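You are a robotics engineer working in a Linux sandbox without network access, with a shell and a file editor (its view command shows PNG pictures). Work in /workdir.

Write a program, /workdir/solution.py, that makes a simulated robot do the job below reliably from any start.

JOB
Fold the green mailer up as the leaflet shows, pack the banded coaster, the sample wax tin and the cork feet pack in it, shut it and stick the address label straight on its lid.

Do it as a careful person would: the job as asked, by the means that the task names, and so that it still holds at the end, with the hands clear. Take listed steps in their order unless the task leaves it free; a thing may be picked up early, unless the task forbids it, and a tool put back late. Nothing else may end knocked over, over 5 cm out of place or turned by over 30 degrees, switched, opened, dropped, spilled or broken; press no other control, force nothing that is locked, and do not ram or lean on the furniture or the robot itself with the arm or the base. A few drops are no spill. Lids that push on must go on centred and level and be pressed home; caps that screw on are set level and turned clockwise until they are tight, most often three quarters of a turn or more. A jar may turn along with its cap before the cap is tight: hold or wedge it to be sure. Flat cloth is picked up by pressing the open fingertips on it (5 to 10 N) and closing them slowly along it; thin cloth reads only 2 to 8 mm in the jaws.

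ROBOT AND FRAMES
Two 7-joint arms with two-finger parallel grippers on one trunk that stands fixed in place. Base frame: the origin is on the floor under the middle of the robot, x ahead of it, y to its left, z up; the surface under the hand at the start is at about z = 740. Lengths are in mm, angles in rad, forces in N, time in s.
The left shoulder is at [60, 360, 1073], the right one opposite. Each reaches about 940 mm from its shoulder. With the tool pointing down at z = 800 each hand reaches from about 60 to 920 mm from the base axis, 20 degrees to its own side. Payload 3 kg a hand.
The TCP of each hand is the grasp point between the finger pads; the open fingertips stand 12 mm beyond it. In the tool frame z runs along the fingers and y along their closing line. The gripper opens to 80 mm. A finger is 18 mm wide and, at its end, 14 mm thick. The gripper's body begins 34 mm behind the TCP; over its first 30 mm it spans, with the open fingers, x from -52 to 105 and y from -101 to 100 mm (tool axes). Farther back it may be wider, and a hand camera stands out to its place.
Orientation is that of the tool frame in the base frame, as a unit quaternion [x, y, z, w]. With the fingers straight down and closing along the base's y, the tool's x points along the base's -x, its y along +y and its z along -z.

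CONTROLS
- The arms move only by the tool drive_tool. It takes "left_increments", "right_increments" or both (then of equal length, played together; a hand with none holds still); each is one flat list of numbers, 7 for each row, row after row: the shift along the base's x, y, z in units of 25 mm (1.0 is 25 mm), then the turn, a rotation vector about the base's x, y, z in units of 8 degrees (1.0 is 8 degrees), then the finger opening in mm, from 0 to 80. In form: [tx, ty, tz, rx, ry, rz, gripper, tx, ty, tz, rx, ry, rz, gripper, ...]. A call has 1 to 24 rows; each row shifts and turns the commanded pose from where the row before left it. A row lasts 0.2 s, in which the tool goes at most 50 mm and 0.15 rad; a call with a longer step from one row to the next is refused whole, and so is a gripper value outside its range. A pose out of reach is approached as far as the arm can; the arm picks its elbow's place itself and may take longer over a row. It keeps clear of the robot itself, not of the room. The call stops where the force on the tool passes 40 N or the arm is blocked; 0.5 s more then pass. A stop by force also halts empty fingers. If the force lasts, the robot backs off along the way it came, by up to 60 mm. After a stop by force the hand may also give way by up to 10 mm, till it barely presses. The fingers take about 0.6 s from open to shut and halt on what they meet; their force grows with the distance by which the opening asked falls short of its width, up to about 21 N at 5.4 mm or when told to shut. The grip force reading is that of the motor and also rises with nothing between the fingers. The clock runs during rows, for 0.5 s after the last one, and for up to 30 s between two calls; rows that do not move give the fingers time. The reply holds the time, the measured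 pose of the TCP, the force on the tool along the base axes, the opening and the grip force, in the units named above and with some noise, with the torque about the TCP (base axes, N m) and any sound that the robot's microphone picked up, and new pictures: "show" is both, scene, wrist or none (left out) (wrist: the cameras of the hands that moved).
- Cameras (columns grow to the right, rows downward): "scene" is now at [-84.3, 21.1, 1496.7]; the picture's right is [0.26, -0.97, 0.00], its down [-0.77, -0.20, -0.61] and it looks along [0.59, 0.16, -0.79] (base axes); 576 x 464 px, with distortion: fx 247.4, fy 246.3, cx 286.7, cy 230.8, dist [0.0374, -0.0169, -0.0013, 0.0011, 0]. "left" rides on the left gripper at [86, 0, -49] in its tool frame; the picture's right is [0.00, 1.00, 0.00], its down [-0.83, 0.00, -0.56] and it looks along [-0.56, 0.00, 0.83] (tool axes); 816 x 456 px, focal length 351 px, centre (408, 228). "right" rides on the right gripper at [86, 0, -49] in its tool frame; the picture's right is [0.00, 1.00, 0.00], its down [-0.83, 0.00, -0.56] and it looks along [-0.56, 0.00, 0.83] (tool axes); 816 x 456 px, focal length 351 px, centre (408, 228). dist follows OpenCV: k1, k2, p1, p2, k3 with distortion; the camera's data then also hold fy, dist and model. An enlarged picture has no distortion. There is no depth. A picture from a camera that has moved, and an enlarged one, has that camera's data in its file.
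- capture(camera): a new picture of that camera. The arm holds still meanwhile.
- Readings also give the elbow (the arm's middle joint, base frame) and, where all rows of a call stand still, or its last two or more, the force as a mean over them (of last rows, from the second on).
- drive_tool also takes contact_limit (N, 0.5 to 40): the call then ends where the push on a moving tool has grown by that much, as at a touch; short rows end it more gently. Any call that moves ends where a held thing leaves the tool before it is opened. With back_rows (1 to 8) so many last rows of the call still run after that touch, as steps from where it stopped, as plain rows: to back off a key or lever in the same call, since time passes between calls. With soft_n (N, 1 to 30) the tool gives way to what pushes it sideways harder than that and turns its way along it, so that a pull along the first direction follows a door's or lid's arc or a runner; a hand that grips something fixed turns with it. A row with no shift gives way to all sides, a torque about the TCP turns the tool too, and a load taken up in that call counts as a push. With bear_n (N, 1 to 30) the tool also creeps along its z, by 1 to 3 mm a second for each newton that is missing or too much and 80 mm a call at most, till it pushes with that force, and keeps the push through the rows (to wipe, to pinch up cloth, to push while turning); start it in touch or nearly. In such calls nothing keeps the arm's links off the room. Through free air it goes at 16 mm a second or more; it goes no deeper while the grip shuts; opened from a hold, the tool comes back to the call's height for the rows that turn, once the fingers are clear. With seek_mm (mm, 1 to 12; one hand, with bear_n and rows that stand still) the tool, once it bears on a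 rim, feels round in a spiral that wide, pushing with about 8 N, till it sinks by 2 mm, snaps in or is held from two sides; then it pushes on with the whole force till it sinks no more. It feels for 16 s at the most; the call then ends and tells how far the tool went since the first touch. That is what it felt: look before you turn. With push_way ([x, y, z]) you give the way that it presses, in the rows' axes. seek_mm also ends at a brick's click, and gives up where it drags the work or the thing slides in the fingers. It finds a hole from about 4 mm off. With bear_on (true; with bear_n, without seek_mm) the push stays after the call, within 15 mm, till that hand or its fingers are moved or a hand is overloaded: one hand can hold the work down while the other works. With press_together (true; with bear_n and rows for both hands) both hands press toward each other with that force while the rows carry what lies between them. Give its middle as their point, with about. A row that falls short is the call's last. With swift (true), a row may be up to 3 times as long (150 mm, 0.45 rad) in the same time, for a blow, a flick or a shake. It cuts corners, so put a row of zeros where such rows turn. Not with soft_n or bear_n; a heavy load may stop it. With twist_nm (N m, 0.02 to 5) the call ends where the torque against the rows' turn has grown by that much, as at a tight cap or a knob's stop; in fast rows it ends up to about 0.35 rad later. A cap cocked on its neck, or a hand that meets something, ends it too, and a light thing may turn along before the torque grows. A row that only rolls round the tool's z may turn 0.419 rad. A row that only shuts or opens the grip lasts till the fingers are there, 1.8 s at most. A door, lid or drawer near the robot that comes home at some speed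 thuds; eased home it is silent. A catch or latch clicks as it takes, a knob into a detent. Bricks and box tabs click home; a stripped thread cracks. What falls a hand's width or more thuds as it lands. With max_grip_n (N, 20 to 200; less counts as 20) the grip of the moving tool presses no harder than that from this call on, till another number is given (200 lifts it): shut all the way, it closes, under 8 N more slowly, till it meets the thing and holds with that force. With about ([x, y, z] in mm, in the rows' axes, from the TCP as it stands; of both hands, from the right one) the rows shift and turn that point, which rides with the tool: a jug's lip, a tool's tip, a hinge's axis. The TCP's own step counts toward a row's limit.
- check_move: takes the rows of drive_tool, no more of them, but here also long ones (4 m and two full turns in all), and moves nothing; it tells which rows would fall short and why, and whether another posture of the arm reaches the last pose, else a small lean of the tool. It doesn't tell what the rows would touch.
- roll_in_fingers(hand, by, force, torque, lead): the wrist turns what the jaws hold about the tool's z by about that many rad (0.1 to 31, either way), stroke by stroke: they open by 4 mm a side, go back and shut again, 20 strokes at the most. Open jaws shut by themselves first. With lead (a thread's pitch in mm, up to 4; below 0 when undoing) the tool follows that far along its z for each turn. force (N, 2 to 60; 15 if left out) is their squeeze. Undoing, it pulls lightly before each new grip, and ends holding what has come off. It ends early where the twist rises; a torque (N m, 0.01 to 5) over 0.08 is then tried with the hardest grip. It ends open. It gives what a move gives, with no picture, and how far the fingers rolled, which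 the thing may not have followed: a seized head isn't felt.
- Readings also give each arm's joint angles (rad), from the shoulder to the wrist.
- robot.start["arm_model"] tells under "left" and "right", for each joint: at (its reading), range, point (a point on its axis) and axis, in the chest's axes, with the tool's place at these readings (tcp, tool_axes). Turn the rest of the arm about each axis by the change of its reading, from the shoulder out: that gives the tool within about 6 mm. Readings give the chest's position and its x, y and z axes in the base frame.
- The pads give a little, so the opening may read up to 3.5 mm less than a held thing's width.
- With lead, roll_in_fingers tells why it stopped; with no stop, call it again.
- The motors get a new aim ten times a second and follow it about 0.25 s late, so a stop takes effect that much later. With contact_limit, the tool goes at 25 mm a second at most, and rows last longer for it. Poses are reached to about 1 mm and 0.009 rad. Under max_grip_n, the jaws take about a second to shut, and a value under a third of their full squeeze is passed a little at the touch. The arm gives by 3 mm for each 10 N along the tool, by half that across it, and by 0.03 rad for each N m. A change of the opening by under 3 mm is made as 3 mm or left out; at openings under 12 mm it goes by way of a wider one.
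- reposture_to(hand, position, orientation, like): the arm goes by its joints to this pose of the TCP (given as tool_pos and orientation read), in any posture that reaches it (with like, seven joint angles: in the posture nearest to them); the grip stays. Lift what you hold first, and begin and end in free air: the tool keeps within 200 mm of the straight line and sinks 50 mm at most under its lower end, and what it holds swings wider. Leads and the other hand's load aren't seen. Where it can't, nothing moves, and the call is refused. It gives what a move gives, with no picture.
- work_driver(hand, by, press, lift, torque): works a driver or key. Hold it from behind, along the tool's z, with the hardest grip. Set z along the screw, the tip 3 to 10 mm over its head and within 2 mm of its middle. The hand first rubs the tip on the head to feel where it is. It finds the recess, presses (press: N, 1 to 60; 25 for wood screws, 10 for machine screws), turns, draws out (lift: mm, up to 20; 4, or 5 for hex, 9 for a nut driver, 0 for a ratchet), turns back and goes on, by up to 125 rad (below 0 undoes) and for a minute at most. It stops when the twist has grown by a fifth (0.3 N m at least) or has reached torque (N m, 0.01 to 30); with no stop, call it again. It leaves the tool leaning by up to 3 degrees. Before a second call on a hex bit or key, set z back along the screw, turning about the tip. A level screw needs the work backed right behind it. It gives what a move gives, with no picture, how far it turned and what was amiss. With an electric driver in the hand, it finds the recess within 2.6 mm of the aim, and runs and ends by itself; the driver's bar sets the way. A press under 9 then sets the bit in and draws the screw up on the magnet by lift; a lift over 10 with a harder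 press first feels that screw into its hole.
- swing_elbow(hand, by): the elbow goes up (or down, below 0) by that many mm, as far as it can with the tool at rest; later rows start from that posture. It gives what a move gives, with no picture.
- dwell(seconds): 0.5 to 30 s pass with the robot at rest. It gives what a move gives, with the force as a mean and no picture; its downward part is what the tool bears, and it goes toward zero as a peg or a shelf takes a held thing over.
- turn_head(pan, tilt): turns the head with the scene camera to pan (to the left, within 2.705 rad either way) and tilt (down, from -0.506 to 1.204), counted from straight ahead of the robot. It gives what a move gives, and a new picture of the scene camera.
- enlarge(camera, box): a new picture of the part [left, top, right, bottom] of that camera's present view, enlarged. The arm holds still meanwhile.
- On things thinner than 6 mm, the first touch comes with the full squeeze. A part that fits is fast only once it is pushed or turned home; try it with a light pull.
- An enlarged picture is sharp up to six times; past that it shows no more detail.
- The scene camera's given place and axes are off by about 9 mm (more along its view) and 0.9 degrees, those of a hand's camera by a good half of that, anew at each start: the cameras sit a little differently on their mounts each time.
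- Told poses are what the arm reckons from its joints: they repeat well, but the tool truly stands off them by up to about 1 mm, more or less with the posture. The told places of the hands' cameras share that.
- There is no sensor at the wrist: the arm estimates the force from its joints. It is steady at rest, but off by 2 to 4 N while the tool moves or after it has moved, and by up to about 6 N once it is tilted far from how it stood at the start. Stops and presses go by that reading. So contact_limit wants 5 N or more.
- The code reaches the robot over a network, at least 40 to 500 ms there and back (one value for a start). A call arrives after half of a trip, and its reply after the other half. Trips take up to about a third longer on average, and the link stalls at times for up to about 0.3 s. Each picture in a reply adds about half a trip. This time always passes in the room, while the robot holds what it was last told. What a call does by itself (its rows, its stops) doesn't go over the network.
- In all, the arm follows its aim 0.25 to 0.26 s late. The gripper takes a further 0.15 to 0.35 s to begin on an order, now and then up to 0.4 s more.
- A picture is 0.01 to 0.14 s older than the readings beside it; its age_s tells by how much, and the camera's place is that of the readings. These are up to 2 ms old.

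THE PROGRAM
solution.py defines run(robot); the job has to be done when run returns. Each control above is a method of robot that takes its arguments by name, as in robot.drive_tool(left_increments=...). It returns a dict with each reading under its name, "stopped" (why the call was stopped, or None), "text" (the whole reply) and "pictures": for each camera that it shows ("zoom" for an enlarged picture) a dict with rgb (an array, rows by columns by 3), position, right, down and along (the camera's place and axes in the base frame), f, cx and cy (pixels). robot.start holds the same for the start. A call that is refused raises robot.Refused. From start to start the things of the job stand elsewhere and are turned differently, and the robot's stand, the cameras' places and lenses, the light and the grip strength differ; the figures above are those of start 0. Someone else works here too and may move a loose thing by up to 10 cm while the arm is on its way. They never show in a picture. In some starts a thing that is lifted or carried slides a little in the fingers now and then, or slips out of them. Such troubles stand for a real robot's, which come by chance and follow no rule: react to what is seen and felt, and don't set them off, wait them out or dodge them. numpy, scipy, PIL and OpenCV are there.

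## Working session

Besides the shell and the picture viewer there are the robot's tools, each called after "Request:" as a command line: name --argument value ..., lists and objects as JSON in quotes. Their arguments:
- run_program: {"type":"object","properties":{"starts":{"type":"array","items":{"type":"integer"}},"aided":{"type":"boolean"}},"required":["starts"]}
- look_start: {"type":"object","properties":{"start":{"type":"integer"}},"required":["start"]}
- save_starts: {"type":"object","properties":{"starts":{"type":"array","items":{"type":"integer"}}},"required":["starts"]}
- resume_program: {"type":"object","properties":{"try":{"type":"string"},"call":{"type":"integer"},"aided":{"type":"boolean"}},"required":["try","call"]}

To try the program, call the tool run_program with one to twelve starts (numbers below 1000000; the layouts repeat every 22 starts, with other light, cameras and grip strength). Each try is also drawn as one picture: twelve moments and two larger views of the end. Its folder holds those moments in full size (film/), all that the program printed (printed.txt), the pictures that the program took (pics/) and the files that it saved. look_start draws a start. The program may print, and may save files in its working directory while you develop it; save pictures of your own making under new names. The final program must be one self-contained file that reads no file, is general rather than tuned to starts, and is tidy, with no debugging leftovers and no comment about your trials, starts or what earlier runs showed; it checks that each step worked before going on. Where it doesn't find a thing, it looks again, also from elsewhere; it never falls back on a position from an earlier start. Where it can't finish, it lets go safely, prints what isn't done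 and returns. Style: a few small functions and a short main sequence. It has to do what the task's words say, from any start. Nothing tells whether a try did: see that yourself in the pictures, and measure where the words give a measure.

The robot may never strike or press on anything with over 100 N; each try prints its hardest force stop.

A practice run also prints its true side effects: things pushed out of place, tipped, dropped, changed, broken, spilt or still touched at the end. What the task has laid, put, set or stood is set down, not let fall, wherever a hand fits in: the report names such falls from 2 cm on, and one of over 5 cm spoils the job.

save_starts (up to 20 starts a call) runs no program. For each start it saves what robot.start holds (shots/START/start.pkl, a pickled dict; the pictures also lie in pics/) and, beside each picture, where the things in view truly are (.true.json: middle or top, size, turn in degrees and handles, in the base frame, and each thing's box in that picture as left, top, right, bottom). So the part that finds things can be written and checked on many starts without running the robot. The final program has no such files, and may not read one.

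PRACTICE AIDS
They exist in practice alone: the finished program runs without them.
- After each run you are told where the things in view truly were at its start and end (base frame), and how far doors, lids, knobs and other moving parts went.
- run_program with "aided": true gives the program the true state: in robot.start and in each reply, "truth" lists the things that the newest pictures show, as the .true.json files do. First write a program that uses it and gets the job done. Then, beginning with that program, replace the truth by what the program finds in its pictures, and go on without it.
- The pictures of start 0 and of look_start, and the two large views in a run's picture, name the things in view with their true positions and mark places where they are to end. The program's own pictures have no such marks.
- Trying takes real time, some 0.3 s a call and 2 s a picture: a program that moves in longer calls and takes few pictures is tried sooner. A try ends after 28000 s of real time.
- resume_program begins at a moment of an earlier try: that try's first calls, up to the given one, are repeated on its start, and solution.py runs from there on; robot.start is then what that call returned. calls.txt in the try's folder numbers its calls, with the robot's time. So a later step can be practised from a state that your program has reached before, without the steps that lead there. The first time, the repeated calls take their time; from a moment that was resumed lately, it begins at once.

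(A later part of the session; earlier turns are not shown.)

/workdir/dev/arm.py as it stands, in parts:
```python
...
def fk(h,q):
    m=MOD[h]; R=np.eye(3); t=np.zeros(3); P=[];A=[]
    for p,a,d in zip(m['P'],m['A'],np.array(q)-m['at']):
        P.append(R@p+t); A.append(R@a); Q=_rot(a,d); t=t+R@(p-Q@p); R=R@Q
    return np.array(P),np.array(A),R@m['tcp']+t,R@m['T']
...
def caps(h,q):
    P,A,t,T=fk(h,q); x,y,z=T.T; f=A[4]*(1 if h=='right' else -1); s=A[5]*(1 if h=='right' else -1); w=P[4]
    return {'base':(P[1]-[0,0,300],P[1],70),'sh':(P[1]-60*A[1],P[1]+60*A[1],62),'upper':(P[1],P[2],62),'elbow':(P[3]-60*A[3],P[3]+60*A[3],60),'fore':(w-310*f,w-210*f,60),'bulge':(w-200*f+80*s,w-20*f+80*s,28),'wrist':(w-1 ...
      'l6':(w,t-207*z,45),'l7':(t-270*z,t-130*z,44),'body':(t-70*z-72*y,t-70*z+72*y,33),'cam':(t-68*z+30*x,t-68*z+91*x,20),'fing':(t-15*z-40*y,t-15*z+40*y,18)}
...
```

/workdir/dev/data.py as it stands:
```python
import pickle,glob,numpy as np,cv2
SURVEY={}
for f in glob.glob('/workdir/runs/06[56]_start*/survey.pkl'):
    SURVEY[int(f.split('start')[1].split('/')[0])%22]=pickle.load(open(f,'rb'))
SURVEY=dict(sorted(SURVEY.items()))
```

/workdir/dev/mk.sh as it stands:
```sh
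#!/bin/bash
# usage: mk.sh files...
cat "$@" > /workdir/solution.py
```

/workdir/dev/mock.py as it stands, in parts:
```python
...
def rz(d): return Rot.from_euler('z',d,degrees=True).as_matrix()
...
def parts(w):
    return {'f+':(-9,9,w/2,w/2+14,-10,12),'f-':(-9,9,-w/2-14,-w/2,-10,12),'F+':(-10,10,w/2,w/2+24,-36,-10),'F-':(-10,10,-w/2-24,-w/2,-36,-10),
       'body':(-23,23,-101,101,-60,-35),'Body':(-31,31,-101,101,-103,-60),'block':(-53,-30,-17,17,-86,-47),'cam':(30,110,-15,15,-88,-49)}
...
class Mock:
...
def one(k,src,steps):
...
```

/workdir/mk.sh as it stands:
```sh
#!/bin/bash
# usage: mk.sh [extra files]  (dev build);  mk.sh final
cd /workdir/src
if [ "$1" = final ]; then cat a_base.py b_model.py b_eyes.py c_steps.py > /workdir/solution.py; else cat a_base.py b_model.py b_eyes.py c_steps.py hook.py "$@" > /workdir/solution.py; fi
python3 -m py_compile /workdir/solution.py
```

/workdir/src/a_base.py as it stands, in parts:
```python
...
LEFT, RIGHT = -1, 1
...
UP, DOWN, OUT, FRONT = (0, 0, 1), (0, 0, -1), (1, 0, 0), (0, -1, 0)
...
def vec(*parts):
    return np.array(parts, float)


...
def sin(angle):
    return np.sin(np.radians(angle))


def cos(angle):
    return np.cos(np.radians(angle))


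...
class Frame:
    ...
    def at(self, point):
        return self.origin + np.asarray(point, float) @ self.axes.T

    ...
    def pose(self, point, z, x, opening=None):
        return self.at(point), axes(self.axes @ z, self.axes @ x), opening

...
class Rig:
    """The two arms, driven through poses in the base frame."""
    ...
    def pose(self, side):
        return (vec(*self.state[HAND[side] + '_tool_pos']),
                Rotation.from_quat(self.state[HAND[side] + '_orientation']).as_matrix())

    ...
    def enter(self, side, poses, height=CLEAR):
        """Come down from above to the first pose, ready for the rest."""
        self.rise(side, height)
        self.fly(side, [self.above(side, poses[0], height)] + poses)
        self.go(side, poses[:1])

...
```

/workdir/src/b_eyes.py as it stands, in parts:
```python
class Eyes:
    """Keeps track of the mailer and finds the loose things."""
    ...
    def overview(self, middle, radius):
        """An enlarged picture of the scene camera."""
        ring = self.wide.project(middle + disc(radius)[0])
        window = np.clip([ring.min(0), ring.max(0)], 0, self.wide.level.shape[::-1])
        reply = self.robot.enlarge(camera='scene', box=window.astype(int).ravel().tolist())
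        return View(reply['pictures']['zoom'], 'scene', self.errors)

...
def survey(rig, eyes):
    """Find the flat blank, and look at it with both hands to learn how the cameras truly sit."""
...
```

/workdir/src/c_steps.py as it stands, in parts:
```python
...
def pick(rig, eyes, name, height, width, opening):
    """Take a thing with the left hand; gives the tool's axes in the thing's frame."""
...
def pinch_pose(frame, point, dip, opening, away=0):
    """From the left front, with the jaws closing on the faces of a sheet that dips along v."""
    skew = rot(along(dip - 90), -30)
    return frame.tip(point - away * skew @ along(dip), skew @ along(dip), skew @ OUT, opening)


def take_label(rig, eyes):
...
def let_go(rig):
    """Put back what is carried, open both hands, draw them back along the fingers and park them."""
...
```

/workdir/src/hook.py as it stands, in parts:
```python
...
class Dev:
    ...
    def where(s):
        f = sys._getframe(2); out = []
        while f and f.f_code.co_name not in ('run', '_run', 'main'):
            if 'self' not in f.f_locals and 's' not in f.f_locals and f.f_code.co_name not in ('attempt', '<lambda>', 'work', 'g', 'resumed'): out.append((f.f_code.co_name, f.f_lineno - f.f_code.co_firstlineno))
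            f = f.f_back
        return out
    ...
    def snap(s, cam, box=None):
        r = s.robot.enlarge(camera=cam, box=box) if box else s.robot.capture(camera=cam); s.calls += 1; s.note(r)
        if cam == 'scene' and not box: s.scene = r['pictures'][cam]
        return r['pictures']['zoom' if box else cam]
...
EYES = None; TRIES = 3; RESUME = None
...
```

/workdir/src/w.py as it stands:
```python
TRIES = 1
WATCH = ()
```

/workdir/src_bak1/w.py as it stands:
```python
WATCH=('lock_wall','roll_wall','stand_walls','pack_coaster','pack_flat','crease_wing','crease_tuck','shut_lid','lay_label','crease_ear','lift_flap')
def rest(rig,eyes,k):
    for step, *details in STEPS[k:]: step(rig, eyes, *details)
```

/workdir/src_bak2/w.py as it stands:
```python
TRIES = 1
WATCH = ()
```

View /workdir/pics/q1.png

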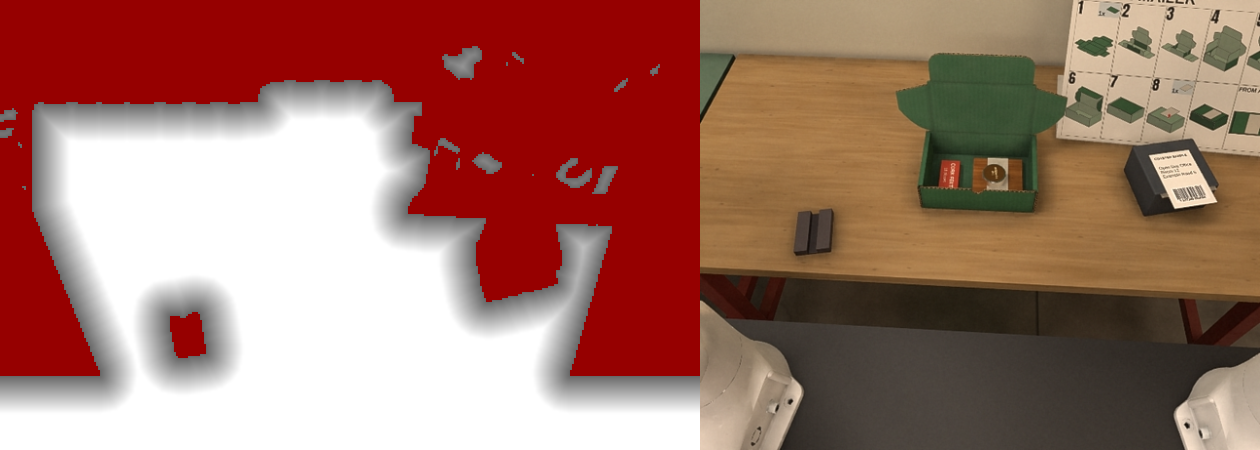

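```bash
cd /workdir; cat > dev/env2.py <<'E'
"""envelope of hands and wrists about the mailer: env2.py steps place"""
import sys; sys.path.insert(0,'/workdir/dev')
import mock; from mock import *
PTS=[]; BOX=eval(sys.argv[2]); Rz=rz(BOX[2]); D=np.array([(np.cos(a)*np.cos(b),np.sin(a)*np.cos(b),np.sin(b)) for a in np.arange(0,6.28,0.5) for b in (-1.5,-1,-0.5,0,0.5)])
def check(s,hands):
    for h in hands:
        P,A,t,T=fk(h,s.q[h]); K=caps(h,s.q[h])
        for n,b in parts(s.w[h]).items():
            for x in b[:2]:
                for y in np.linspace(*b[2:4],5):
                    for z in b[4:]: PTS.append((s.tag+n,h,*((t+T@[x,y,z]-(*BOX[:2],740))@Rz)))
        for c in ('fore','bulge','wrist','l6','l7'):
            a,b,r=K[c]
            for u in (0,.5,1):
                for p in a+u*(b-a)+r*D: PTS.append((s.tag+c,h,*((p-(*BOX[:2],740))@Rz)))
Mock.check=check
src=''.join(open('/workdir/src/'+f).read() for f in ('a_base.py','b_model.py','b_eyes.py','c_steps.py','mock_eyes.py'))+'\nbest_place=lambda room,edge,box,*a: box\n'
print(one(BOX,src,eval(sys.argv[1])))
X=np.array([p[2:] for p in PTS]); tag=np.array([p[0]+p[1][0] for p in PTS])
ve=X[:,1]-X[:,2]*96.5/265
for u in range(120,520,40):
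    m=(X[:,0]>=u)&(X[:,0]<u+40)&(X[:,2]<265)
    if m.any(): i=np.where(m)[0][ve[m].argmax()]; print('leaf u',u,'v',round(ve[i]),'z',round(X[i,2]),tag[i][-24:])
for sg in (1,-1):
  for hgt in (80,20):
    m=(X[:,2]<hgt)&(sg*X[:,0]>120)
    if m.any(): print('side',sg,'under',hgt,'u',X[m,0].min().round(),X[m,0].max().round(),'v',X[m,1].min().round(),X[m,1].max().round())
E
python3 dev/env2.py "[9,10]" "(480,60,-90)"; python3 dev/env2.py "[10]" "(420,100,-90)" | grep leaf;  python3 dev/env2.py "[11]" "(500,0,-90)"
```

```text
L(480, 60, -90)  
leaf u 120 v 123 z 129 e_lid/crease_wing:9bodyr
leaf u 160 v 164 z 129 e_lid/crease_wing:5bodyr
leaf u 200 v 162 z 134 e_lid/crease_wing:5Bodyr
leaf u 240 v 154 z 156 e_lid/crease_wing:5Bodyr
leaf u 280 v 74 z 175 ase_lid/crease_wing:5l7r
leaf u 320 v 72 z 210 ase_lid/crease_wing:5l7r
leaf u 360 v 59 z 245 ase_lid/crease_wing:5l7r
leaf u 400 v 48 z 245 ase_lid/crease_wing:5l7r
side 1 under 80 u 184.0 279.0 v 40.0 125.0
side -1 under 80 u -279.0 -184.0 v 40.0 125.0
leaf u 120 v 123 z 129 e_lid/crease_wing:9bodyr
leaf u 160 v 164 z 129 e_lid/crease_wing:5bodyr
leaf u 200 v 162 z 134 e_lid/crease_wing:5Bodyr
leaf u 240 v 154 z 156 e_lid/crease_wing:5Bodyr
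leaf u 280 v 74 z 175 ase_lid/crease_wing:5l7r
leaf u 320 v 72 z 210 ase_lid/crease_wing:5l7r
leaf u 360 v 59 z 245 ase_lid/crease_wing:5l7r
leaf u 400 v 48 z 245 ase_lid/crease_wing:5l7r
L(500, 0, -90)  
leaf u 120 v -214 z 259 1.shut/shut_lid:15wristr
leaf u 160 v -263 z 244 1.shut/shut_lid:15wristr
```

```bash
cd /workdir; cp -r src src_bak3; cat > src/t.py <<'E'
def inhand(rig, key, what):
    D = DEV; D.snap('left'); t = D.things.get(key, {}); p, T = rig.pose(LEFT)
    if t.get('t') != D.n: D.snap('scene'); t = D.things.get(key, {})
    print('HAND', key[:6], what, (vec(*t['centre']) - p) @ T if t.get('t') == D.n else '?', 'yaw %.0f' % ((t.get('yaw', 0) - np.degrees(np.arctan2(T[1, 0], T[0, 0])) + 45) % 90 - 45), 'tilt', t.get('tilt'), 'w', rig.width(LEFT))
def main(robot):
    global EYES
    rig = Rig(robot); let_go(rig); EYES = eyes = Eyes(rig); survey(rig, eyes)
    for name, key, height, width, opening in (('coaster', 'banded coaster', 91, 12, 48), ('tin', 'sample wax tin', 17, 44, 62), ('cork', 'cork feet pack', 17, 36, 54)):
        for k in range(3):
            try:
                if k: let_go(rig)
                pick(rig, eyes, name, height, width, opening)
                inhand(rig, key, 'lifted')
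                rig.enter(LEFT, [eyes.box.pose((0, 0, 200), DOWN, FRONT)])
                inhand(rig, key, 'carried')
                let_go(rig)
                break
            except Snag as e:
                DEV.snap('scene'); DEV.snap('left'); print('SNAG', DEV.calls, name, e, DEV.things.get(key))
    try:
        take_label(rig, eyes); inhand(rig, 'address label', 'lifted')
        rig.enter(LEFT, [pinch_pose(eyes.box, (0, 0, 170), 52, 0)]); inhand(rig, 'address label', 'carried')
        eyes.overview(eyes.box.at((0, 30, 130)), 130)
    except Snag as e: print('SNAG', e)
E
python3 -c "
import sys; sys.path.insert(0,'dev')
from data import SURVEY
print([k for k in SURVEY[0]['things'] if 'mailer' not in k])"; ./mk.sh w.py t.py
```

```text
['banded coaster', 'inside', 'sample wax tin', 'cork feet pack', 'address label', 'right outer wall', 'right front ear', 'right wall top', 'left inner wall', 'coaster stand', 'right inner wall', 'left wall top', 'left back ear', 'front wall', 'left outer wall', 'right back ear', 'back wall', 'label feeder', 'right lid wing', 'left front ear', 'rod pad', 'lid', 'left lid wing', 'tuck flap', 'small gauge']
```

Request:
run_program --starts '[66,67,68,69,70,71,72,73,74,75,76,77]' --aided true

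```text
start 66: the program ran to its end; ended at 193 s after 121 calls; force stops 0; side effects: pk label is still touched; picture: runs/131_start66/film.png
truly, at the start (base frame, mm): green mailer middle [469.0, 180.0, 741.0], turned -64.0 degrees; banded coaster middle [320.0, 432.0, 791.0], turned -90.0 degrees; green mailer inside top [473.0, 182.0, 743.0], turned -64.0 degrees; sample wax tin middle [639.0, 539.0, 748.0], turned -21.0 degrees; cork feet pack middle [426.0, 489.0, 748.0], turned -139.0 degrees; address label middle [408.0, -210.0, 815.0], turned -100.0 degrees; green mailer right inner wall middle [562.0, -9.0, 741.0], turned to 0.0 degrees (shut 90.0, open 0.0); coaster stand middle [320.0, 432.0, 748.0], turned -54.0 degrees; green mailer right back ear middle [612.0, 107.0, 741.0], turned to 0.0 degrees (shut 90.0, open 0.0); green mailer right wall top middle [546.0, 24.0, 741.0], turned to 0.0 degrees (shut 90.0, open 0.0); green mailer left inner wall middle [376.0, 368.0, 741.0], turned to 0.0 degrees (shut 90.0, open 0.0); green mailer right outer wall middle [530.0, 57.0, 741.0], turned to 0.0 degrees (shut 90.0, open 0.0); green mailer left back ear middle [498.0, 338.0, 741.0], turned to 0.0 degrees (shut 90.0, open 0.0); green mailer left wall top middle [392.0, 336.0, 741.0], turned to 0.0 degrees (shut 90.0, open 0.0); green mailer right lid wing middle [695.0, 161.0, 741.0], turned to 0.0 degrees (shut 90.0, open 0.0); green mailer left lid wing middle [591.0, 371.0, 741.0], turned to 0.0 degrees (shut 90.0, open 0.0)
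truly, at the end (base frame, mm): green mailer middle [469.0, 180.0, 741.0], turned -64.0 degrees; banded coaster middle [320.0, 432.0, 791.0], turned -90.0 degrees; green mailer inside top [473.0, 182.0, 743.0], turned -64.0 degrees; sample wax tin middle [639.0, 540.0, 748.0], turned -21.0 degrees; cork feet pack middle [427.0, 490.0, 748.0], turned -139.0 degrees; address label middle [491.0, 191.0, 867.0], turned -64.0 degrees; green mailer front wall middle [382.0, 137.0, 741.0], turned to 0.0 degrees (shut 90.0, open 0.0); green mailer back wall middle [557.0, 223.0, 741.0], turned to -0.0 degrees (shut 90.0, open 0.0); green mailer left outer wall middle [408.0, 303.0, 741.0], turned to 0.0 degrees (shut 90.0, open 0.0); green mailer right outer wall middle [530.0, 57.0, 741.0], turned to 0.0 degrees (shut 90.0, open 0.0); green mailer left front ear middle [326.0, 253.0, 741.0], turned to -0.0 degrees (shut 90.0, open 0.0); green mailer left back ear middle [498.0, 338.0, 741.0], turned to 0.0 degrees (shut 90.0, open 0.0); green mailer right front ear middle [440.0, 22.0, 741.0], turned to -0.0 degrees (shut 90.0, open 0.0); green mailer left wall top middle [392.0, 336.0, 741.0], turned to 0.0 degrees (shut 90.0, open 0.0); green mailer right back ear middle [612.0, 107.0, 741.0], turned to 0.0 degrees (shut 90.0, open 0.0); green mailer right wall top middle [546.0, 24.0, 741.0], turned to 0.0 degrees (shut 90.0, open 0.0)
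truly, parts that move: green mailer right inner wall turns from 90 (shut) to 0 (open) degrees: 0 at the start, 0 to 0 on the way, 0 at the end; green mailer right back ear turns from 90 (shut) to 0 (open) degrees: 0 at the start, 0 to 0 on the way, 0 at the end; green mailer right wall top turns from 90 (shut) to 0 (open) degrees: 0 at the start, 0 to 0 on the way, 0 at the end; green mailer left inner wall turns from 90 (shut) to 0 (open) degrees: 0 at the start, 0 to 0 on the way, 0 at the end; green mailer right outer wall turns from 90 (shut) to 0 (open) degrees: 0 at the start, 0 to 0 on the way, 0 at the end; green mailer left back ear turns from 90 (shut) to 0 (open) degrees: 0 at the start, 0 to 0 on the way, 0 at the end; green mailer left wall top turns from 90 (shut) to 0 (open) degrees: 0 at the start, 0 to 0 on the way, 0 at the end; green mailer right lid wing turns from 90 (shut) to 0 (open) degrees: 0 at the start, 0 to 0 on the way, 0 at the end

start 67: the program ran to its end; ended at 199 s after 134 calls; force stops 3, the hardest at 60 N; side effects: pk label is still touched; picture: runs/131_start67/film.png
truly, at the start (base frame, mm): green mailer middle [410.0, 85.0, 741.0], turned -99.0 degrees; banded coaster middle [322.0, 318.0, 791.0], turned -90.0 degrees; green mailer inside top [414.0, 84.0, 743.0], turned -99.0 degrees; sample wax tin middle [341.0, 425.0, 748.0], turned -175.0 degrees; cork feet pack middle [503.0, 432.0, 748.0], turned 126.0 degrees; address label middle [426.0, -325.0, 815.0], turned -77.0 degrees; green mailer right lid wing middle [584.0, -61.0, 741.0], turned to 0.0 degrees (shut 90.0, open 0.0); green mailer tuck flap middle [693.0, 40.0, 741.0], turned to -0.0 degrees (shut 90.0, open 0.0);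 green mailer lid middle [601.0, 55.0, 741.0], turned to -0.0 degrees (shut 90.0, open 0.0); coaster stand middle [322.0, 318.0, 748.0], turned -80.0 degrees; green mailer left inner wall middle [443.0, 292.0, 741.0], turned to 0.0 degrees (shut 90.0, open 0.0); green mailer right back ear middle [485.0, -57.0, 741.0], turned to 0.0 degrees (shut 90.0, open 0.0); green mailer back wall middle [507.0, 70.0, 741.0], turned to -0.0 degrees (shut 90.0, open 0.0); green mailer left wall top middle [437.0, 257.0, 741.0], turned to 0.0 degrees (shut 90.0, open 0.0); green mailer left lid wing middle [620.0, 170.0, 741.0], turned to 0.0 degrees (shut 90.0, open 0.0); green mailer left front ear middle [335.0, 227.0, 741.0], turned to -0.0 degrees (shut 90.0, open 0.0)
truly, at the end (base frame, mm): green mailer middle [410.0, 85.0, 741.0], turned -99.0 degrees; banded coaster middle [321.0, 318.0, 791.0], turned 93.0 degrees; green mailer inside top [414.0, 84.0, 743.0], turned -99.0 degrees; sample wax tin middle [341.0, 425.0, 748.0], turned -175.0 degrees; address label middle [435.0, 81.0, 867.0], turned -99.0 degrees; green mailer front wall middle [314.0, 100.0, 741.0], turned to 0.0 degrees (shut 90.0, open 0.0); green mailer back wall middle [507.0, 70.0, 741.0], turned to -0.0 degrees (shut 90.0, open 0.0); green mailer left outer wall middle [432.0, 220.0, 741.0], turned to 0.0 degrees (shut 90.0, open 0.0); green mailer right outer wall middle [389.0, -50.0, 741.0], turned to 0.0 degrees (shut 90.0, open 0.0); green mailer left front ear middle [335.0, 227.0, 741.0], turned to -0.0 degrees (shut 90.0, open 0.0); green mailer left back ear middle [525.0, 197.0, 741.0], turned to 0.0 degrees (shut 90.0, open 0.0); green mailer right front ear middle [295.0, -27.0,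 741.0], turned to -0.0 degrees (shut 90.0, open 0.0); green mailer left wall top middle [437.0, 257.0, 741.0], turned to 0.0 degrees (shut 90.0, open 0.0); green mailer right back ear middle [485.0, -57.0, 741.0], turned to 0.0 degrees (shut 90.0, open 0.0); green mailer right wall top middle [383.0, -87.0, 741.0], turned to 0.0 degrees (shut 90.0, open 0.0); green mailer lid middle [601.0, 55.0, 741.0], turned to -0.0 degrees (shut 90.0, open 0.0)
truly, parts that move: green mailer right lid wing turns from 90 (shut) to 0 (open) degrees: 0 at the start, 0 to 0 on the way, 0 at the end; green mailer tuck flap turns from 90 (shut) to 0 (open) degrees: -0 at the start, -0 to -0 on the way, -0 at the end; green mailer lid turns from 90 (shut) to 0 (open) degrees: -0 at the start, -0 to -0 on the way, -0 at the end; green mailer left inner wall turns from 90 (shut) to 0 (open) degrees: 0 at the start, 0 to 0 on the way, 0 at the end; green mailer right back ear turns from 90 (shut) to 0 (open) degrees: 0 at the start, 0 to 0 on the way, 0 at the end; green mailer back wall turns from 90 (shut) to 0 (open) degrees: -0 at the start, -0 to -0 on the way, -0 at the end; green mailer left wall top turns from 90 (shut) to 0 (open) degrees: 0 at the start, 0 to 0 on the way, 0 at the end; green mailer left lid wing turns from 90 (shut) to 0 (open) degrees: 0 at the start, 0 to 0 on the way, 0 at the end

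start 68: the program ran to its end; ended at 173 s after 108 calls; force stops 0; side effects: pk label is still touched; picture: runs/131_start68/film.png
truly, at the start (base frame, mm): green mailer middle [491.0, 54.0, 741.0], turned -98.0 degrees; banded coaster middle [526.0, 348.0, 791.0], turned -90.0 degrees; green mailer inside top [495.0, 53.0, 743.0], turned -98.0 degrees; sample wax tin middle [662.0, 256.0, 748.0], turned -100.0 degrees; cork feet pack middle [572.0, 501.0, 748.0], turned 42.0 degrees; address label middle [445.0, -299.0, 815.0], turned -97.0 degrees; green mailer right outer wall middle [471.0, -82.0, 741.0], turned to 0.0 degrees (shut 90.0, open 0.0); green mailer right wall top middle [466.0, -118.0, 741.0], turned to 0.0 degrees (shut 90.0, open 0.0); green mailer right back ear middle [568.0, -87.0, 741.0], turned to 0.0 degrees (shut 90.0, open 0.0); green mailer right front ear middle [377.0, -60.0, 741.0], turned to -0.0 degrees (shut 90.0, open 0.0); green mailer right inner wall middle [461.0, -154.0, 741.0], turned to 0.0 degrees (shut 90.0, open 0.0); green mailer back wall middle [587.0, 40.0, 741.0], turned to -0.0 degrees (shut 90.0, open 0.0); coaster stand middle [526.0, 348.0, 748.0], turned -113.0 degrees; green mailer front wall middle [394.0, 67.0, 741.0], turned to 0.0 degrees (shut 90.0, open 0.0); green mailer left inner wall middle [520.0, 262.0, 741.0], turned to 0.0 degrees (shut 90.0, open 0.0); green mailer right lid wing middle [667.0, -90.0, 741.0], turned to 0.0 degrees (shut 90.0, open 0.0)
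truly, at the end (base frame, mm): green mailer middle [491.0, 54.0, 741.0], turned -98.0 degrees; green mailer inside top [495.0, 53.0, 743.0], turned -98.0 degrees; sample wax tin middle [663.0, 257.0, 748.0], turned -100.0 degrees; address label middle [516.0, 50.0, 866.0], turned -97.0 degrees; green mailer front wall middle [394.0, 67.0, 741.0], turned to 0.0 degrees (shut 90.0, open 0.0); green mailer back wall middle [587.0, 40.0, 741.0], turned to -0.0 degrees (shut 90.0, open 0.0); green mailer left outer wall middle [510.0, 189.0, 741.0], turned to 0.0 degrees (shut 90.0, open 0.0); green mailer right outer wall middle [471.0, -82.0, 741.0], turned to 0.0 degrees (shut 90.0, open 0.0); green mailer left front ear middle [414.0, 195.0, 741.0], turned to -0.0 degrees (shut 90.0, open 0.0); green mailer left back ear middle [604.0, 168.0, 741.0], turned to 0.0 degrees (shut 90.0, open 0.0); green mailer right front ear middle [377.0, -60.0, 741.0], turned to -0.0 degrees (shut 90.0, open 0.0); green mailer left wall top middle [515.0, 226.0, 741.0], turned to 0.0 degrees (shut 90.0, open 0.0); green mailer right back ear middle [568.0, -87.0, 741.0], turned to 0.0 degrees (shut 90.0, open 0.0); green mailer right wall top middle [466.0, -118.0, 741.0], turned to 0.0 degrees (shut 90.0, open 0.0); green mailer lid middle [682.0, 26.0, 741.0], turned to -0.0 degrees (shut 90.0, open 0.0); green mailer left inner wall middle [520.0, 262.0, 741.0], turned to 0.0 degrees (shut 90.0, open 0.0)
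truly, parts that move: green mailer right outer wall turns from 90 (shut) to 0 (open) degrees: 0 at the start, 0 to 0 on the way, 0 at the end; green mailer right wall top turns from 90 (shut) to 0 (open) degrees: 0 at the start, 0 to 0 on the way, 0 at the end; green mailer right back ear turns from 90 (shut) to 0 (open) degrees: 0 at the start, 0 to 0 on the way, 0 at the end; green mailer right front ear turns from 90 (shut) to 0 (open) degrees: -0 at the start, -0 to -0 on the way, -0 at the end; green mailer right inner wall turns from 90 (shut) to 0 (open) degrees: 0 at the start, 0 to 0 on the way, 0 at the end; green mailer back wall turns from 90 (shut) to 0 (open) degrees: -0 at the start, -0 to -0 on the way, -0 at the end; green mailer front wall turns from 90 (shut) to 0 (open) degrees: 0 at the start, 0 to 0 on the way, 0 at the end; green mailer left inner wall turns from 90 (shut) to 0 (open) degrees: 0 at the start, 0 to 0 on the way, 0 at the end

start 69: the program ran to its end; ended at 185 s after 110 calls; force stops 0; side effects: pk label is still touched; picture: runs/131_start69/film.png
truly, at the start (base frame, mm): green mailer middle [497.0, -46.0, 741.0], turned -65.0 degrees; banded coaster middle [435.0, 243.0, 791.0], turned -90.0 degrees; green mailer inside top [500.0, -44.0, 743.0], turned -65.0 degrees; sample wax tin middle [462.0, 342.0, 748.0], turned -66.0 degrees; cork feet pack middle [631.0, 312.0, 748.0], turned -113.0 degrees; address label middle [555.0, -417.0, 815.0], turned -112.0 degrees; green mailer right inner wall middle [587.0, -236.0, 741.0], turned to 0.0 degrees (shut 90.0, open 0.0); green mailer right wall top middle [571.0, -203.0, 741.0], turned to 0.0 degrees (shut 90.0, open 0.0); green mailer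 right outer wall middle [555.0, -170.0, 741.0], turned to 0.0 degrees (shut 90.0, open 0.0); green mailer right back ear middle [639.0, -121.0, 741.0], turned to 0.0 degrees (shut 90.0, open 0.0); green mailer left lid wing middle [622.0, 143.0, 741.0], turned to 0.0 degrees (shut 90.0, open 0.0); coaster stand middle [435.0, 243.0, 748.0], turned -110.0 degrees; green mailer right front ear middle [465.0, -204.0, 741.0], turned to -0.0 degrees (shut 90.0, open 0.0); green mailer right lid wing middle [723.0, -69.0, 741.0], turned to 0.0 degrees (shut 90.0, open 0.0); green mailer left back ear middle [529.0, 111.0, 741.0], turned to 0.0 degrees (shut 90.0, open 0.0); label feeder middle [579.0, -427.0, 777.0], turned -112.0 degrees
truly, at the end (base frame, mm): green mailer middle [497.0, -46.0, 741.0], turned -65.0 degrees; banded coaster middle [432.0, 243.0, 791.0], turned -43.0 degrees; green mailer inside top [500.0, -44.0, 743.0], turned -65.0 degrees; sample wax tin middle [462.0, 341.0, 748.0], turned -67.0 degrees; cork feet pack middle [632.0, 312.0, 748.0], turned -114.0 degrees; address label middle [520.0, -35.0, 865.0], turned -64.0 degrees; green mailer front wall middle [409.0, -88.0, 741.0], turned to 0.0 degrees (shut 90.0, open 0.0); green mailer back wall middle [585.0, -4.0, 741.0], turned to -0.0 degrees (shut 90.0, open 0.0); green mailer left outer wall middle [438.0, 78.0, 741.0], turned to 0.0 degrees (shut 90.0, open 0.0); green mailer right outer wall middle [555.0, -170.0, 741.0], turned to 0.0 degrees (shut 90.0, open 0.0); green mailer left front ear middle [355.0, 29.0, 741.0], turned to -0.0 degrees (shut 90.0, open 0.0); green mailer left back ear middle [529.0, 111.0, 741.0], turned to 0.0 degrees (shut 90.0, open 0.0); green mailer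 right front ear middle [465.0, -204.0, 741.0], turned to -0.0 degrees (shut 90.0, open 0.0); green mailer left wall top middle [422.0, 111.0, 741.0], turned to 0.0 degrees (shut 90.0, open 0.0); green mailer right back ear middle [639.0, -121.0, 741.0], turned to 0.0 degrees (shut 90.0, open 0.0); green mailer right wall top middle [571.0, -203.0, 741.0], turned to 0.0 degrees (shut 90.0, open 0.0)
truly, parts that move: green mailer right inner wall turns from 90 (shut) to 0 (open) degrees: 0 at the start, 0 to 0 on the way, 0 at the end; green mailer right wall top turns from 90 (shut) to 0 (open) degrees: 0 at the start, 0 to 0 on the way, 0 at the end; green mailer right outer wall turns from 90 (shut) to 0 (open) degrees: 0 at the start, 0 to 0 on the way, 0 at the end; green mailer right back ear turns from 90 (shut) to 0 (open) degrees: 0 at the start, 0 to 0 on the way, 0 at the end; green mailer left lid wing turns from 90 (shut) to 0 (open) degrees: 0 at the start, 0 to 0 on the way, 0 at the end; green mailer right front ear turns from 90 (shut) to 0 (open) degrees: -0 at the start, -0 to -0 on the way, -0 at the end; green mailer right lid wing turns from 90 (shut) to 0 (open) degrees: 0 at the start, 0 to 0 on the way, 0 at the end; green mailer left back ear turns from 90 (shut) to 0 (open) degrees: 0 at the start, 0 to 0 on the way, 0 at the end

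start 70: the program ran to its end; ended at 196 s after 111 calls; force stops 0; side effects: pk label is still touched; picture: runs/131_start70/film.png
truly, at the start (base frame, mm): green mailer middle [387.0, 52.0, 741.0], turned -81.0 degrees; banded coaster middle [392.0, 387.0, 791.0], turned -90.0 degrees; green mailer inside top [391.0, 52.0, 743.0], turned -81.0 degrees; sample wax tin middle [553.0, 413.0, 748.0], turned 11.0 degrees; cork feet pack middle [515.0, 297.0, 748.0], turned 0.0 degrees; address label middle [443.0, -344.0, 815.0], turned -120.0 degrees; green mailer right back ear middle [503.0, -60.0, 741.0], turned to 0.0 degrees (shut 90.0, open 0.0); green mailer right lid wing middle [598.0, -33.0, 741.0], turned to 0.0 degrees (shut 90.0, open 0.0); coaster stand middle [392.0, 387.0, 748.0], turned -64.0 degrees; green mailer lid middle [578.0, 83.0, 741.0], turned to -0.0 degrees (shut 90.0, open 0.0); green mailer back wall middle [484.0, 67.0, 741.0], turned to -0.0 degrees (shut 90.0, open 0.0); green mailer right outer wall middle [409.0, -83.0, 741.0], turned to 0.0 degrees (shut 90.0, open 0.0); green mailer right wall top middle [415.0, -120.0, 741.0], turned to 0.0 degrees (shut 90.0, open 0.0); green mailer right inner wall middle [421.0, -156.0, 741.0], turned to 0.0 degrees (shut 90.0, open 0.0); green mailer left inner wall middle [354.0, 259.0, 741.0], turned to 0.0 degrees (shut 90.0, open 0.0); green mailer left wall top middle [359.0, 223.0, 741.0], turned to 0.0 degrees (shut 90.0, open 0.0)
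truly, at the end (base frame, mm): green mailer middle [387.0, 52.0, 741.0], turned -81.0 degrees; banded coaster middle [389.0, 386.0, 791.0], turned 41.0 degrees; green mailer inside top [391.0, 52.0, 743.0], turned -81.0 degrees; cork feet pack middle [515.0, 296.0, 748.0], turned 1.0 degrees; address label middle [413.0, 56.0, 866.0], turned -80.0 degrees; green mailer front wall middle [291.0, 36.0, 741.0], turned to 0.0 degrees (shut 90.0, open 0.0); green mailer back wall middle [484.0, 67.0, 741.0], turned to -0.0 degrees (shut 90.0, open 0.0); green mailer left outer wall middle [365.0, 187.0, 741.0], turned to 0.0 degrees (shut 90.0, open 0.0); green mailer right outer wall middle [409.0, -83.0, 741.0], turned to 0.0 degrees (shut 90.0, open 0.0); green mailer left front ear middle [272.0, 163.0, 741.0], turned to -0.0 degrees (shut 90.0, open 0.0); green mailer left back ear middle [462.0, 194.0, 741.0], turned to 0.0 degrees (shut 90.0, open 0.0); green mailer right front ear middle [313.0, -91.0, 741.0], turned to -0.0 degrees (shut 90.0, open 0.0); green mailer left wall top middle [359.0, 223.0, 741.0], turned to 0.0 degrees (shut 90.0, open 0.0); green mailer right back ear middle [503.0, -60.0, 741.0], turned to 0.0 degrees (shut 90.0, open 0.0); green mailer right wall top middle [415.0, -120.0, 741.0], turned to 0.0 degrees (shut 90.0, open 0.0); green mailer lid middle [578.0, 83.0, 741.0], turned to -0.0 degrees (shut 90.0, open 0.0)
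truly, parts that move: green mailer right back ear turns from 90 (shut) to 0 (open) degrees: 0 at the start, 0 to 0 on the way, 0 at the end; green mailer right lid wing turns from 90 (shut) to 0 (open) degrees: 0 at the start, 0 to 0 on the way, 0 at the end; green mailer lid turns from 90 (shut) to 0 (open) degrees: -0 at the start, -0 to -0 on the way, -0 at the end; green mailer back wall turns from 90 (shut) to 0 (open) degrees: -0 at the start, -0 to -0 on the way, -0 at the end; green mailer right outer wall turns from 90 (shut) to 0 (open) degrees: 0 at the start, 0 to 0 on the way, 0 at the end; green mailer right wall top turns from 90 (shut) to 0 (open) degrees: 0 at the start, 0 to 0 on the way, 0 at the end; green mailer right inner wall turns from 90 (shut) to 0 (open) degrees: 0 at the start, 0 to 0 on the way, 0 at the end; green mailer left inner wall turns from 90 (shut) to 0 (open) degrees: 0 at the start, 0 to 0 on the way, 0 at the end

start 71: the program ran to its end; ended at 220 s after 108 calls; force stops 0; side effects: pk label is still touched; picture: runs/131_start71/film.png
truly, at the start (base frame, mm): green mailer middle [527.0, -107.0, 741.0], turned -69.0 degrees; banded coaster middle [553.0, 321.0, 791.0], turned -90.0 degrees; green mailer inside top [531.0, -106.0, 743.0], turned -69.0 degrees; sample wax tin middle [553.0, 146.0, 748.0], turned 117.0 degrees; cork feet pack middle [635.0, 195.0, 748.0], turned -90.0 degrees; address label middle [499.0, -471.0, 815.0], turned -102.0 degrees; coaster stand middle [553.0, 321.0, 748.0], turned -91.0 degrees; green mailer right front ear middle [485.0, -262.0, 741.0], turned to -0.0 degrees (shut 90.0, open 0.0); green mailer front wall middle [437.0, -143.0, 741.0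], turned to 0.0 degrees (shut 90.0, open 0.0); green mailer right outer wall middle [578.0, -235.0, 741.0], turned to 0.0 degrees (shut 90.0, open 0.0); green mailer left inner wall middle [450.0, 88.0, 741.0], turned to 0.0 degrees (shut 90.0, open 0.0); green mailer right wall top middle [591.0, -269.0, 741.0], turned to 0.0 degrees (shut 90.0, open 0.0); green mailer left back ear middle [570.0, 48.0, 741.0], turned to 0.0 degrees (shut 90.0, open 0.0); green mailer left wall top middle [464.0, 55.0, 741.0], turned to 0.0 degrees (shut 90.0, open 0.0); green mailer right inner wall middle [604.0, -303.0, 741.0], turned to 0.0 degrees (shut 90.0, open 0.0); green mailer left lid wing middle [665.0, 73.0, 741.0], turned to 0.0 degrees (shut 90.0, open 0.0)
truly, at the end (base frame, mm): green mailer middle [527.0, -107.0, 741.0], turned -69.0 degrees; banded coaster middle [553.0, 320.0, 791.0], turned 145.0 degrees; green mailer inside top [531.0, -106.0, 743.0], turned -69.0 degrees; sample wax tin middle [554.0, 147.0, 748.0], turned 117.0 degrees; cork feet pack middle [635.0, 194.0, 748.0], turned -90.0 degrees; address label middle [549.0, -97.0, 868.0], turned -67.0 degrees; green mailer front wall middle [437.0, -143.0, 741.0], turned to 0.0 degrees (shut 90.0, open 0.0); green mailer back wall middle [618.0, -71.0, 741.0], turned to -0.0 degrees (shut 90.0, open 0.0); green mailer left outer wall middle [477.0, 20.0, 741.0], turned to 0.0 degrees (shut 90.0, open 0.0); green mailer right outer wall middle [578.0, -235.0, 741.0], turned to 0.0 degrees (shut 90.0, open 0.0); green mailer left front ear middle [391.0, -23.0, 741.0], turned to -0.0 degrees (shut 90.0, open 0.0); green mailer left back ear middle [570.0, 48.0, 741.0], turned to 0.0 degrees (shut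 90.0, open 0.0); green mailer right front ear middle [485.0, -262.0, 741.0], turned to -0.0 degrees (shut 90.0, open 0.0); green mailer left wall top middle [464.0, 55.0, 741.0], turned to 0.0 degrees (shut 90.0, open 0.0); green mailer right back ear middle [664.0, -192.0, 741.0], turned to 0.0 degrees (shut 90.0, open 0.0); green mailer right wall top middle [591.0, -269.0, 741.0], turned to 0.0 degrees (shut 90.0, open 0.0)
truly, parts that move: green mailer right front ear turns from 90 (shut) to 0 (open) degrees: -0 at the start, -0 to -0 on the way, -0 at the end; green mailer front wall turns from 90 (shut) to 0 (open) degrees: 0 at the start, 0 to 0 on the way, 0 at the end; green mailer right outer wall turns from 90 (shut) to 0 (open) degrees: 0 at the start, 0 to 0 on the way, 0 at the end; green mailer left inner wall turns from 90 (shut) to 0 (open) degrees: 0 at the start, 0 to 0 on the way, 0 at the end; green mailer right wall top turns from 90 (shut) to 0 (open) degrees: 0 at the start, 0 to 0 on the way, 0 at the end; green mailer left back ear turns from 90 (shut) to 0 (open) degrees: 0 at the start, 0 to 0 on the way, 0 at the end; green mailer left wall top turns from 90 (shut) to 0 (open) degrees: 0 at the start, 0 to 0 on the way, 0 at the end; green mailer right inner wall turns from 90 (shut) to 0 (open) degrees: 0 at the start, 0 to 0 on the way, 0 at the end

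start 72: the program ran to its end; ended at 216 s after 112 calls; force stops 0; side effects: pk label is still touched; picture: runs/131_start72/film.png
truly, at the start (base frame, mm): green mailer middle [411.0, 77.0, 741.0], turned -110.0 degrees; banded coaster middle [440.0, 392.0, 791.0], turned 0.0 degrees; green mailer inside top [414.0, 76.0, 743.0], turned -110.0 degrees; sample wax tin middle [311.0, 281.0, 748.0], turned 62.0 degrees; cork feet pack middle [729.0, 258.0, 748.0], turned -16.0 degrees; address label middle [445.0, -345.0, 815.0], turned -95.0 degrees; coaster stand middle [440.0, 392.0, 748.0], turned -77.0 degrees; green mailer left inner wall middle [483.0, 275.0, 741.0], turned to 0.0 degrees (shut 90.0, open 0.0); green mailer right back ear middle [457.0, -77.0, 741.0], turned to 0.0 degrees (shut 90.0, open 0.0); green mailer left wall top middle [470.0, 241.0, 741.0], turned to 0.0 degrees (shut 90.0, open 0.0); green mailer left front ear middle [364.0, 231.0, 741.0], turned to -0.0 degrees (shut 90.0, open 0.0); green mailer right lid wing middle [553.0, -99.0, 741.0], turned to 0.0 degrees (shut 90.0, open 0.0); green mailer back wall middle [502.0, 44.0, 741.0], turned to -0.0 degrees (shut 90.0, open 0.0); green mailer left outer wall middle [458.0, 206.0, 741.0], turned to 0.0 degrees (shut 90.0, open 0.0); green mailer right outer wall middle [363.0, -51.0, 741.0], turned to 0.0 degrees (shut 90.0, open 0.0); green mailer lid middle [592.0, 11.0, 741.0], turned to -0.0 degrees (shut 90.0, open 0.0)
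truly, at the end (base frame, mm): green mailer middle [411.0, 77.0, 741.0], turned -110.0 degrees; green mailer inside top [414.0, 76.0, 743.0], turned -110.0 degrees; sample wax tin middle [310.0, 279.0, 748.0], turned 62.0 degrees; cork feet pack middle [730.0, 260.0, 748.0], turned -17.0 degrees; address label middle [435.0, 68.0, 867.0], turned -110.0 degrees; green mailer front wall middle [319.0, 111.0, 741.0], turned to 0.0 degrees (shut 90.0, open 0.0); green mailer back wall middle [502.0, 44.0, 741.0], turned to -0.0 degrees (shut 90.0, open 0.0); green mailer left outer wall middle [458.0, 206.0, 741.0], turned to 0.0 degrees (shut 90.0, open 0.0); green mailer right outer wall middle [363.0, -51.0, 741.0], turned to 0.0 degrees (shut 90.0, open 0.0); green mailer left front ear middle [364.0, 231.0, 741.0], turned to -0.0 degrees (shut 90.0, open 0.0); green mailer left back ear middle [545.0, 165.0, 741.0], turned to 0.0 degrees (shut 90.0, open 0.0); green mailer right front ear middle [276.0, -10.0, 741.0], turned to -0.0 degrees (shut 90.0, open 0.0); green mailer left wall top middle [470.0, 241.0, 741.0], turned to 0.0 degrees (shut 90.0, open 0.0); green mailer right back ear middle [457.0, -77.0, 741.0], turned to 0.0 degrees (shut 90.0, open 0.0); green mailer right wall top middle [351.0, -86.0, 741.0], turned to 0.0 degrees (shut 90.0, open 0.0); green mailer lid middle [592.0, 11.0, 741.0], turned to -0.0 degrees (shut 90.0, open 0.0)
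truly, parts that move: green mailer left inner wall turns from 90 (shut) to 0 (open) degrees: 0 at the start, 0 to 0 on the way, 0 at the end; green mailer right back ear turns from 90 (shut) to 0 (open) degrees: 0 at the start, 0 to 0 on the way, 0 at the end; green mailer left wall top turns from 90 (shut) to 0 (open) degrees: 0 at the start, 0 to 0 on the way, 0 at the end; green mailer left front ear turns from 90 (shut) to 0 (open) degrees: -0 at the start, -0 to -0 on the way, -0 at the end; green mailer right lid wing turns from 90 (shut) to 0 (open) degrees: 0 at the start, 0 to 0 on the way, 0 at the end; green mailer back wall turns from 90 (shut) to 0 (open) degrees: -0 at the start, -0 to -0 on the way, -0 at the end; green mailer left outer wall turns from 90 (shut) to 0 (open) degrees: 0 at the start, 0 to 0 on the way, 0 at the end; green mailer right outer wall turns from 90 (shut) to 0 (open) degrees: 0 at the start, 0 to 0 on the way, 0 at the end

start 73: the program ran to its end; ended at 190 s after 108 calls; force stops 0; side effects: pk label is still touched; picture: runs/131_start73/film.png
truly, at the start (base frame, mm): green mailer middle [489.0, 59.0, 741.0], turned -64.0 degrees; banded coaster middle [512.0, 380.0, 791.0], turned -90.0 degrees; green mailer inside top [492.0, 61.0, 743.0], turned -64.0 degrees; sample wax tin middle [748.0, 360.0, 748.0], turned -171.0 degrees; cork feet pack middle [472.0, 540.0, 748.0], turned 27.0 degrees; address label middle [499.0, -302.0, 815.0], turned -59.0 degrees; green mailer right front ear middle [460.0, -99.0, 741.0], turned to -0.0 degrees (shut 90.0, open 0.0); green mailer right outer wall middle [550.0, -64.0, 741.0], turned to 0.0 degrees (shut 90.0, open 0.0); green mailer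 right wall top middle [566.0, -97.0, 741.0], turned to 0.0 degrees (shut 90.0, open 0.0); green mailer front wall middle [401.0, 16.0, 741.0], turned to 0.0 degrees (shut 90.0, open 0.0); green mailer right inner wall middle [582.0, -129.0, 741.0], turned to 0.0 degrees (shut 90.0, open 0.0); green mailer right back ear middle [632.0, -13.0, 741.0], turned to 0.0 degrees (shut 90.0, open 0.0); coaster stand middle [512.0, 380.0, 748.0], turned -91.0 degrees; green mailer back wall middle [576.0, 102.0, 741.0], turned to -0.0 degrees (shut 90.0, open 0.0); label feeder middle [522.0, -289.0, 777.0], turned -59.0 degrees; green mailer left front ear middle [345.0, 131.0, 741.0], turned to -0.0 degrees (shut 90.0, open 0.0)
truly, at the end (base frame, mm): green mailer middle [489.0, 59.0, 741.0], turned -64.0 degrees; banded coaster middle [512.0, 379.0, 791.0], turned 117.0 degrees; green mailer inside top [492.0, 61.0, 743.0], turned -64.0 degrees; sample wax tin middle [748.0, 359.0, 748.0], turned -170.0 degrees; cork feet pack middle [472.0, 540.0, 748.0], turned 27.0 degrees; address label middle [511.0, 68.0, 867.0], turned -63.0 degrees; green mailer front wall middle [401.0, 16.0, 741.0], turned to 0.0 degrees (shut 90.0, open 0.0); green mailer back wall middle [576.0, 102.0, 741.0], turned to -0.0 degrees (shut 90.0, open 0.0); green mailer left outer wall middle [428.0, 182.0, 741.0], turned to 0.0 degrees (shut 90.0, open 0.0); green mailer right outer wall middle [550.0, -64.0, 741.0], turned to 0.0 degrees (shut 90.0, open 0.0); green mailer left front ear middle [345.0, 131.0, 741.0], turned to -0.0 degrees (shut 90.0, open 0.0); green mailer left back ear middle [517.0, 217.0, 741.0], turned to 0.0 degrees (shut 90.0, open 0.0); green mailer right front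 ear middle [460.0, -99.0, 741.0], turned to -0.0 degrees (shut 90.0, open 0.0); green mailer left wall top middle [411.0, 215.0, 741.0], turned to 0.0 degrees (shut 90.0, open 0.0); green mailer right back ear middle [632.0, -13.0, 741.0], turned to 0.0 degrees (shut 90.0, open 0.0); green mailer right wall top middle [566.0, -97.0, 741.0], turned to 0.0 degrees (shut 90.0, open 0.0)
truly, parts that move: green mailer right front ear turns from 90 (shut) to 0 (open) degrees: -0 at the start, -0 to -0 on the way, -0 at the end; green mailer right outer wall turns from 90 (shut) to 0 (open) degrees: 0 at the start, 0 to 0 on the way, 0 at the end; green mailer right wall top turns from 90 (shut) to 0 (open) degrees: 0 at the start, 0 to 0 on the way, 0 at the end; green mailer front wall turns from 90 (shut) to 0 (open) degrees: 0 at the start, 0 to 0 on the way, 0 at the end; green mailer right inner wall turns from 90 (shut) to 0 (open) degrees: 0 at the start, 0 to 0 on the way, 0 at the end; green mailer right back ear turns from 90 (shut) to 0 (open) degrees: 0 at the start, 0 to 0 on the way, 0 at the end; green mailer back wall turns from 90 (shut) to 0 (open) degrees: -0 at the start, -0 to -0 on the way, -0 at the end; green mailer left front ear turns from 90 (shut) to 0 (open) degrees: -0 at the start, -0 to -0 on the way, -0 at the end

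start 74: the program ran to its end; ended at 176 s after 118 calls; force stops 3, the hardest at 65 N; side effects: pk label is still touched; picture: runs/131_start74/film.png
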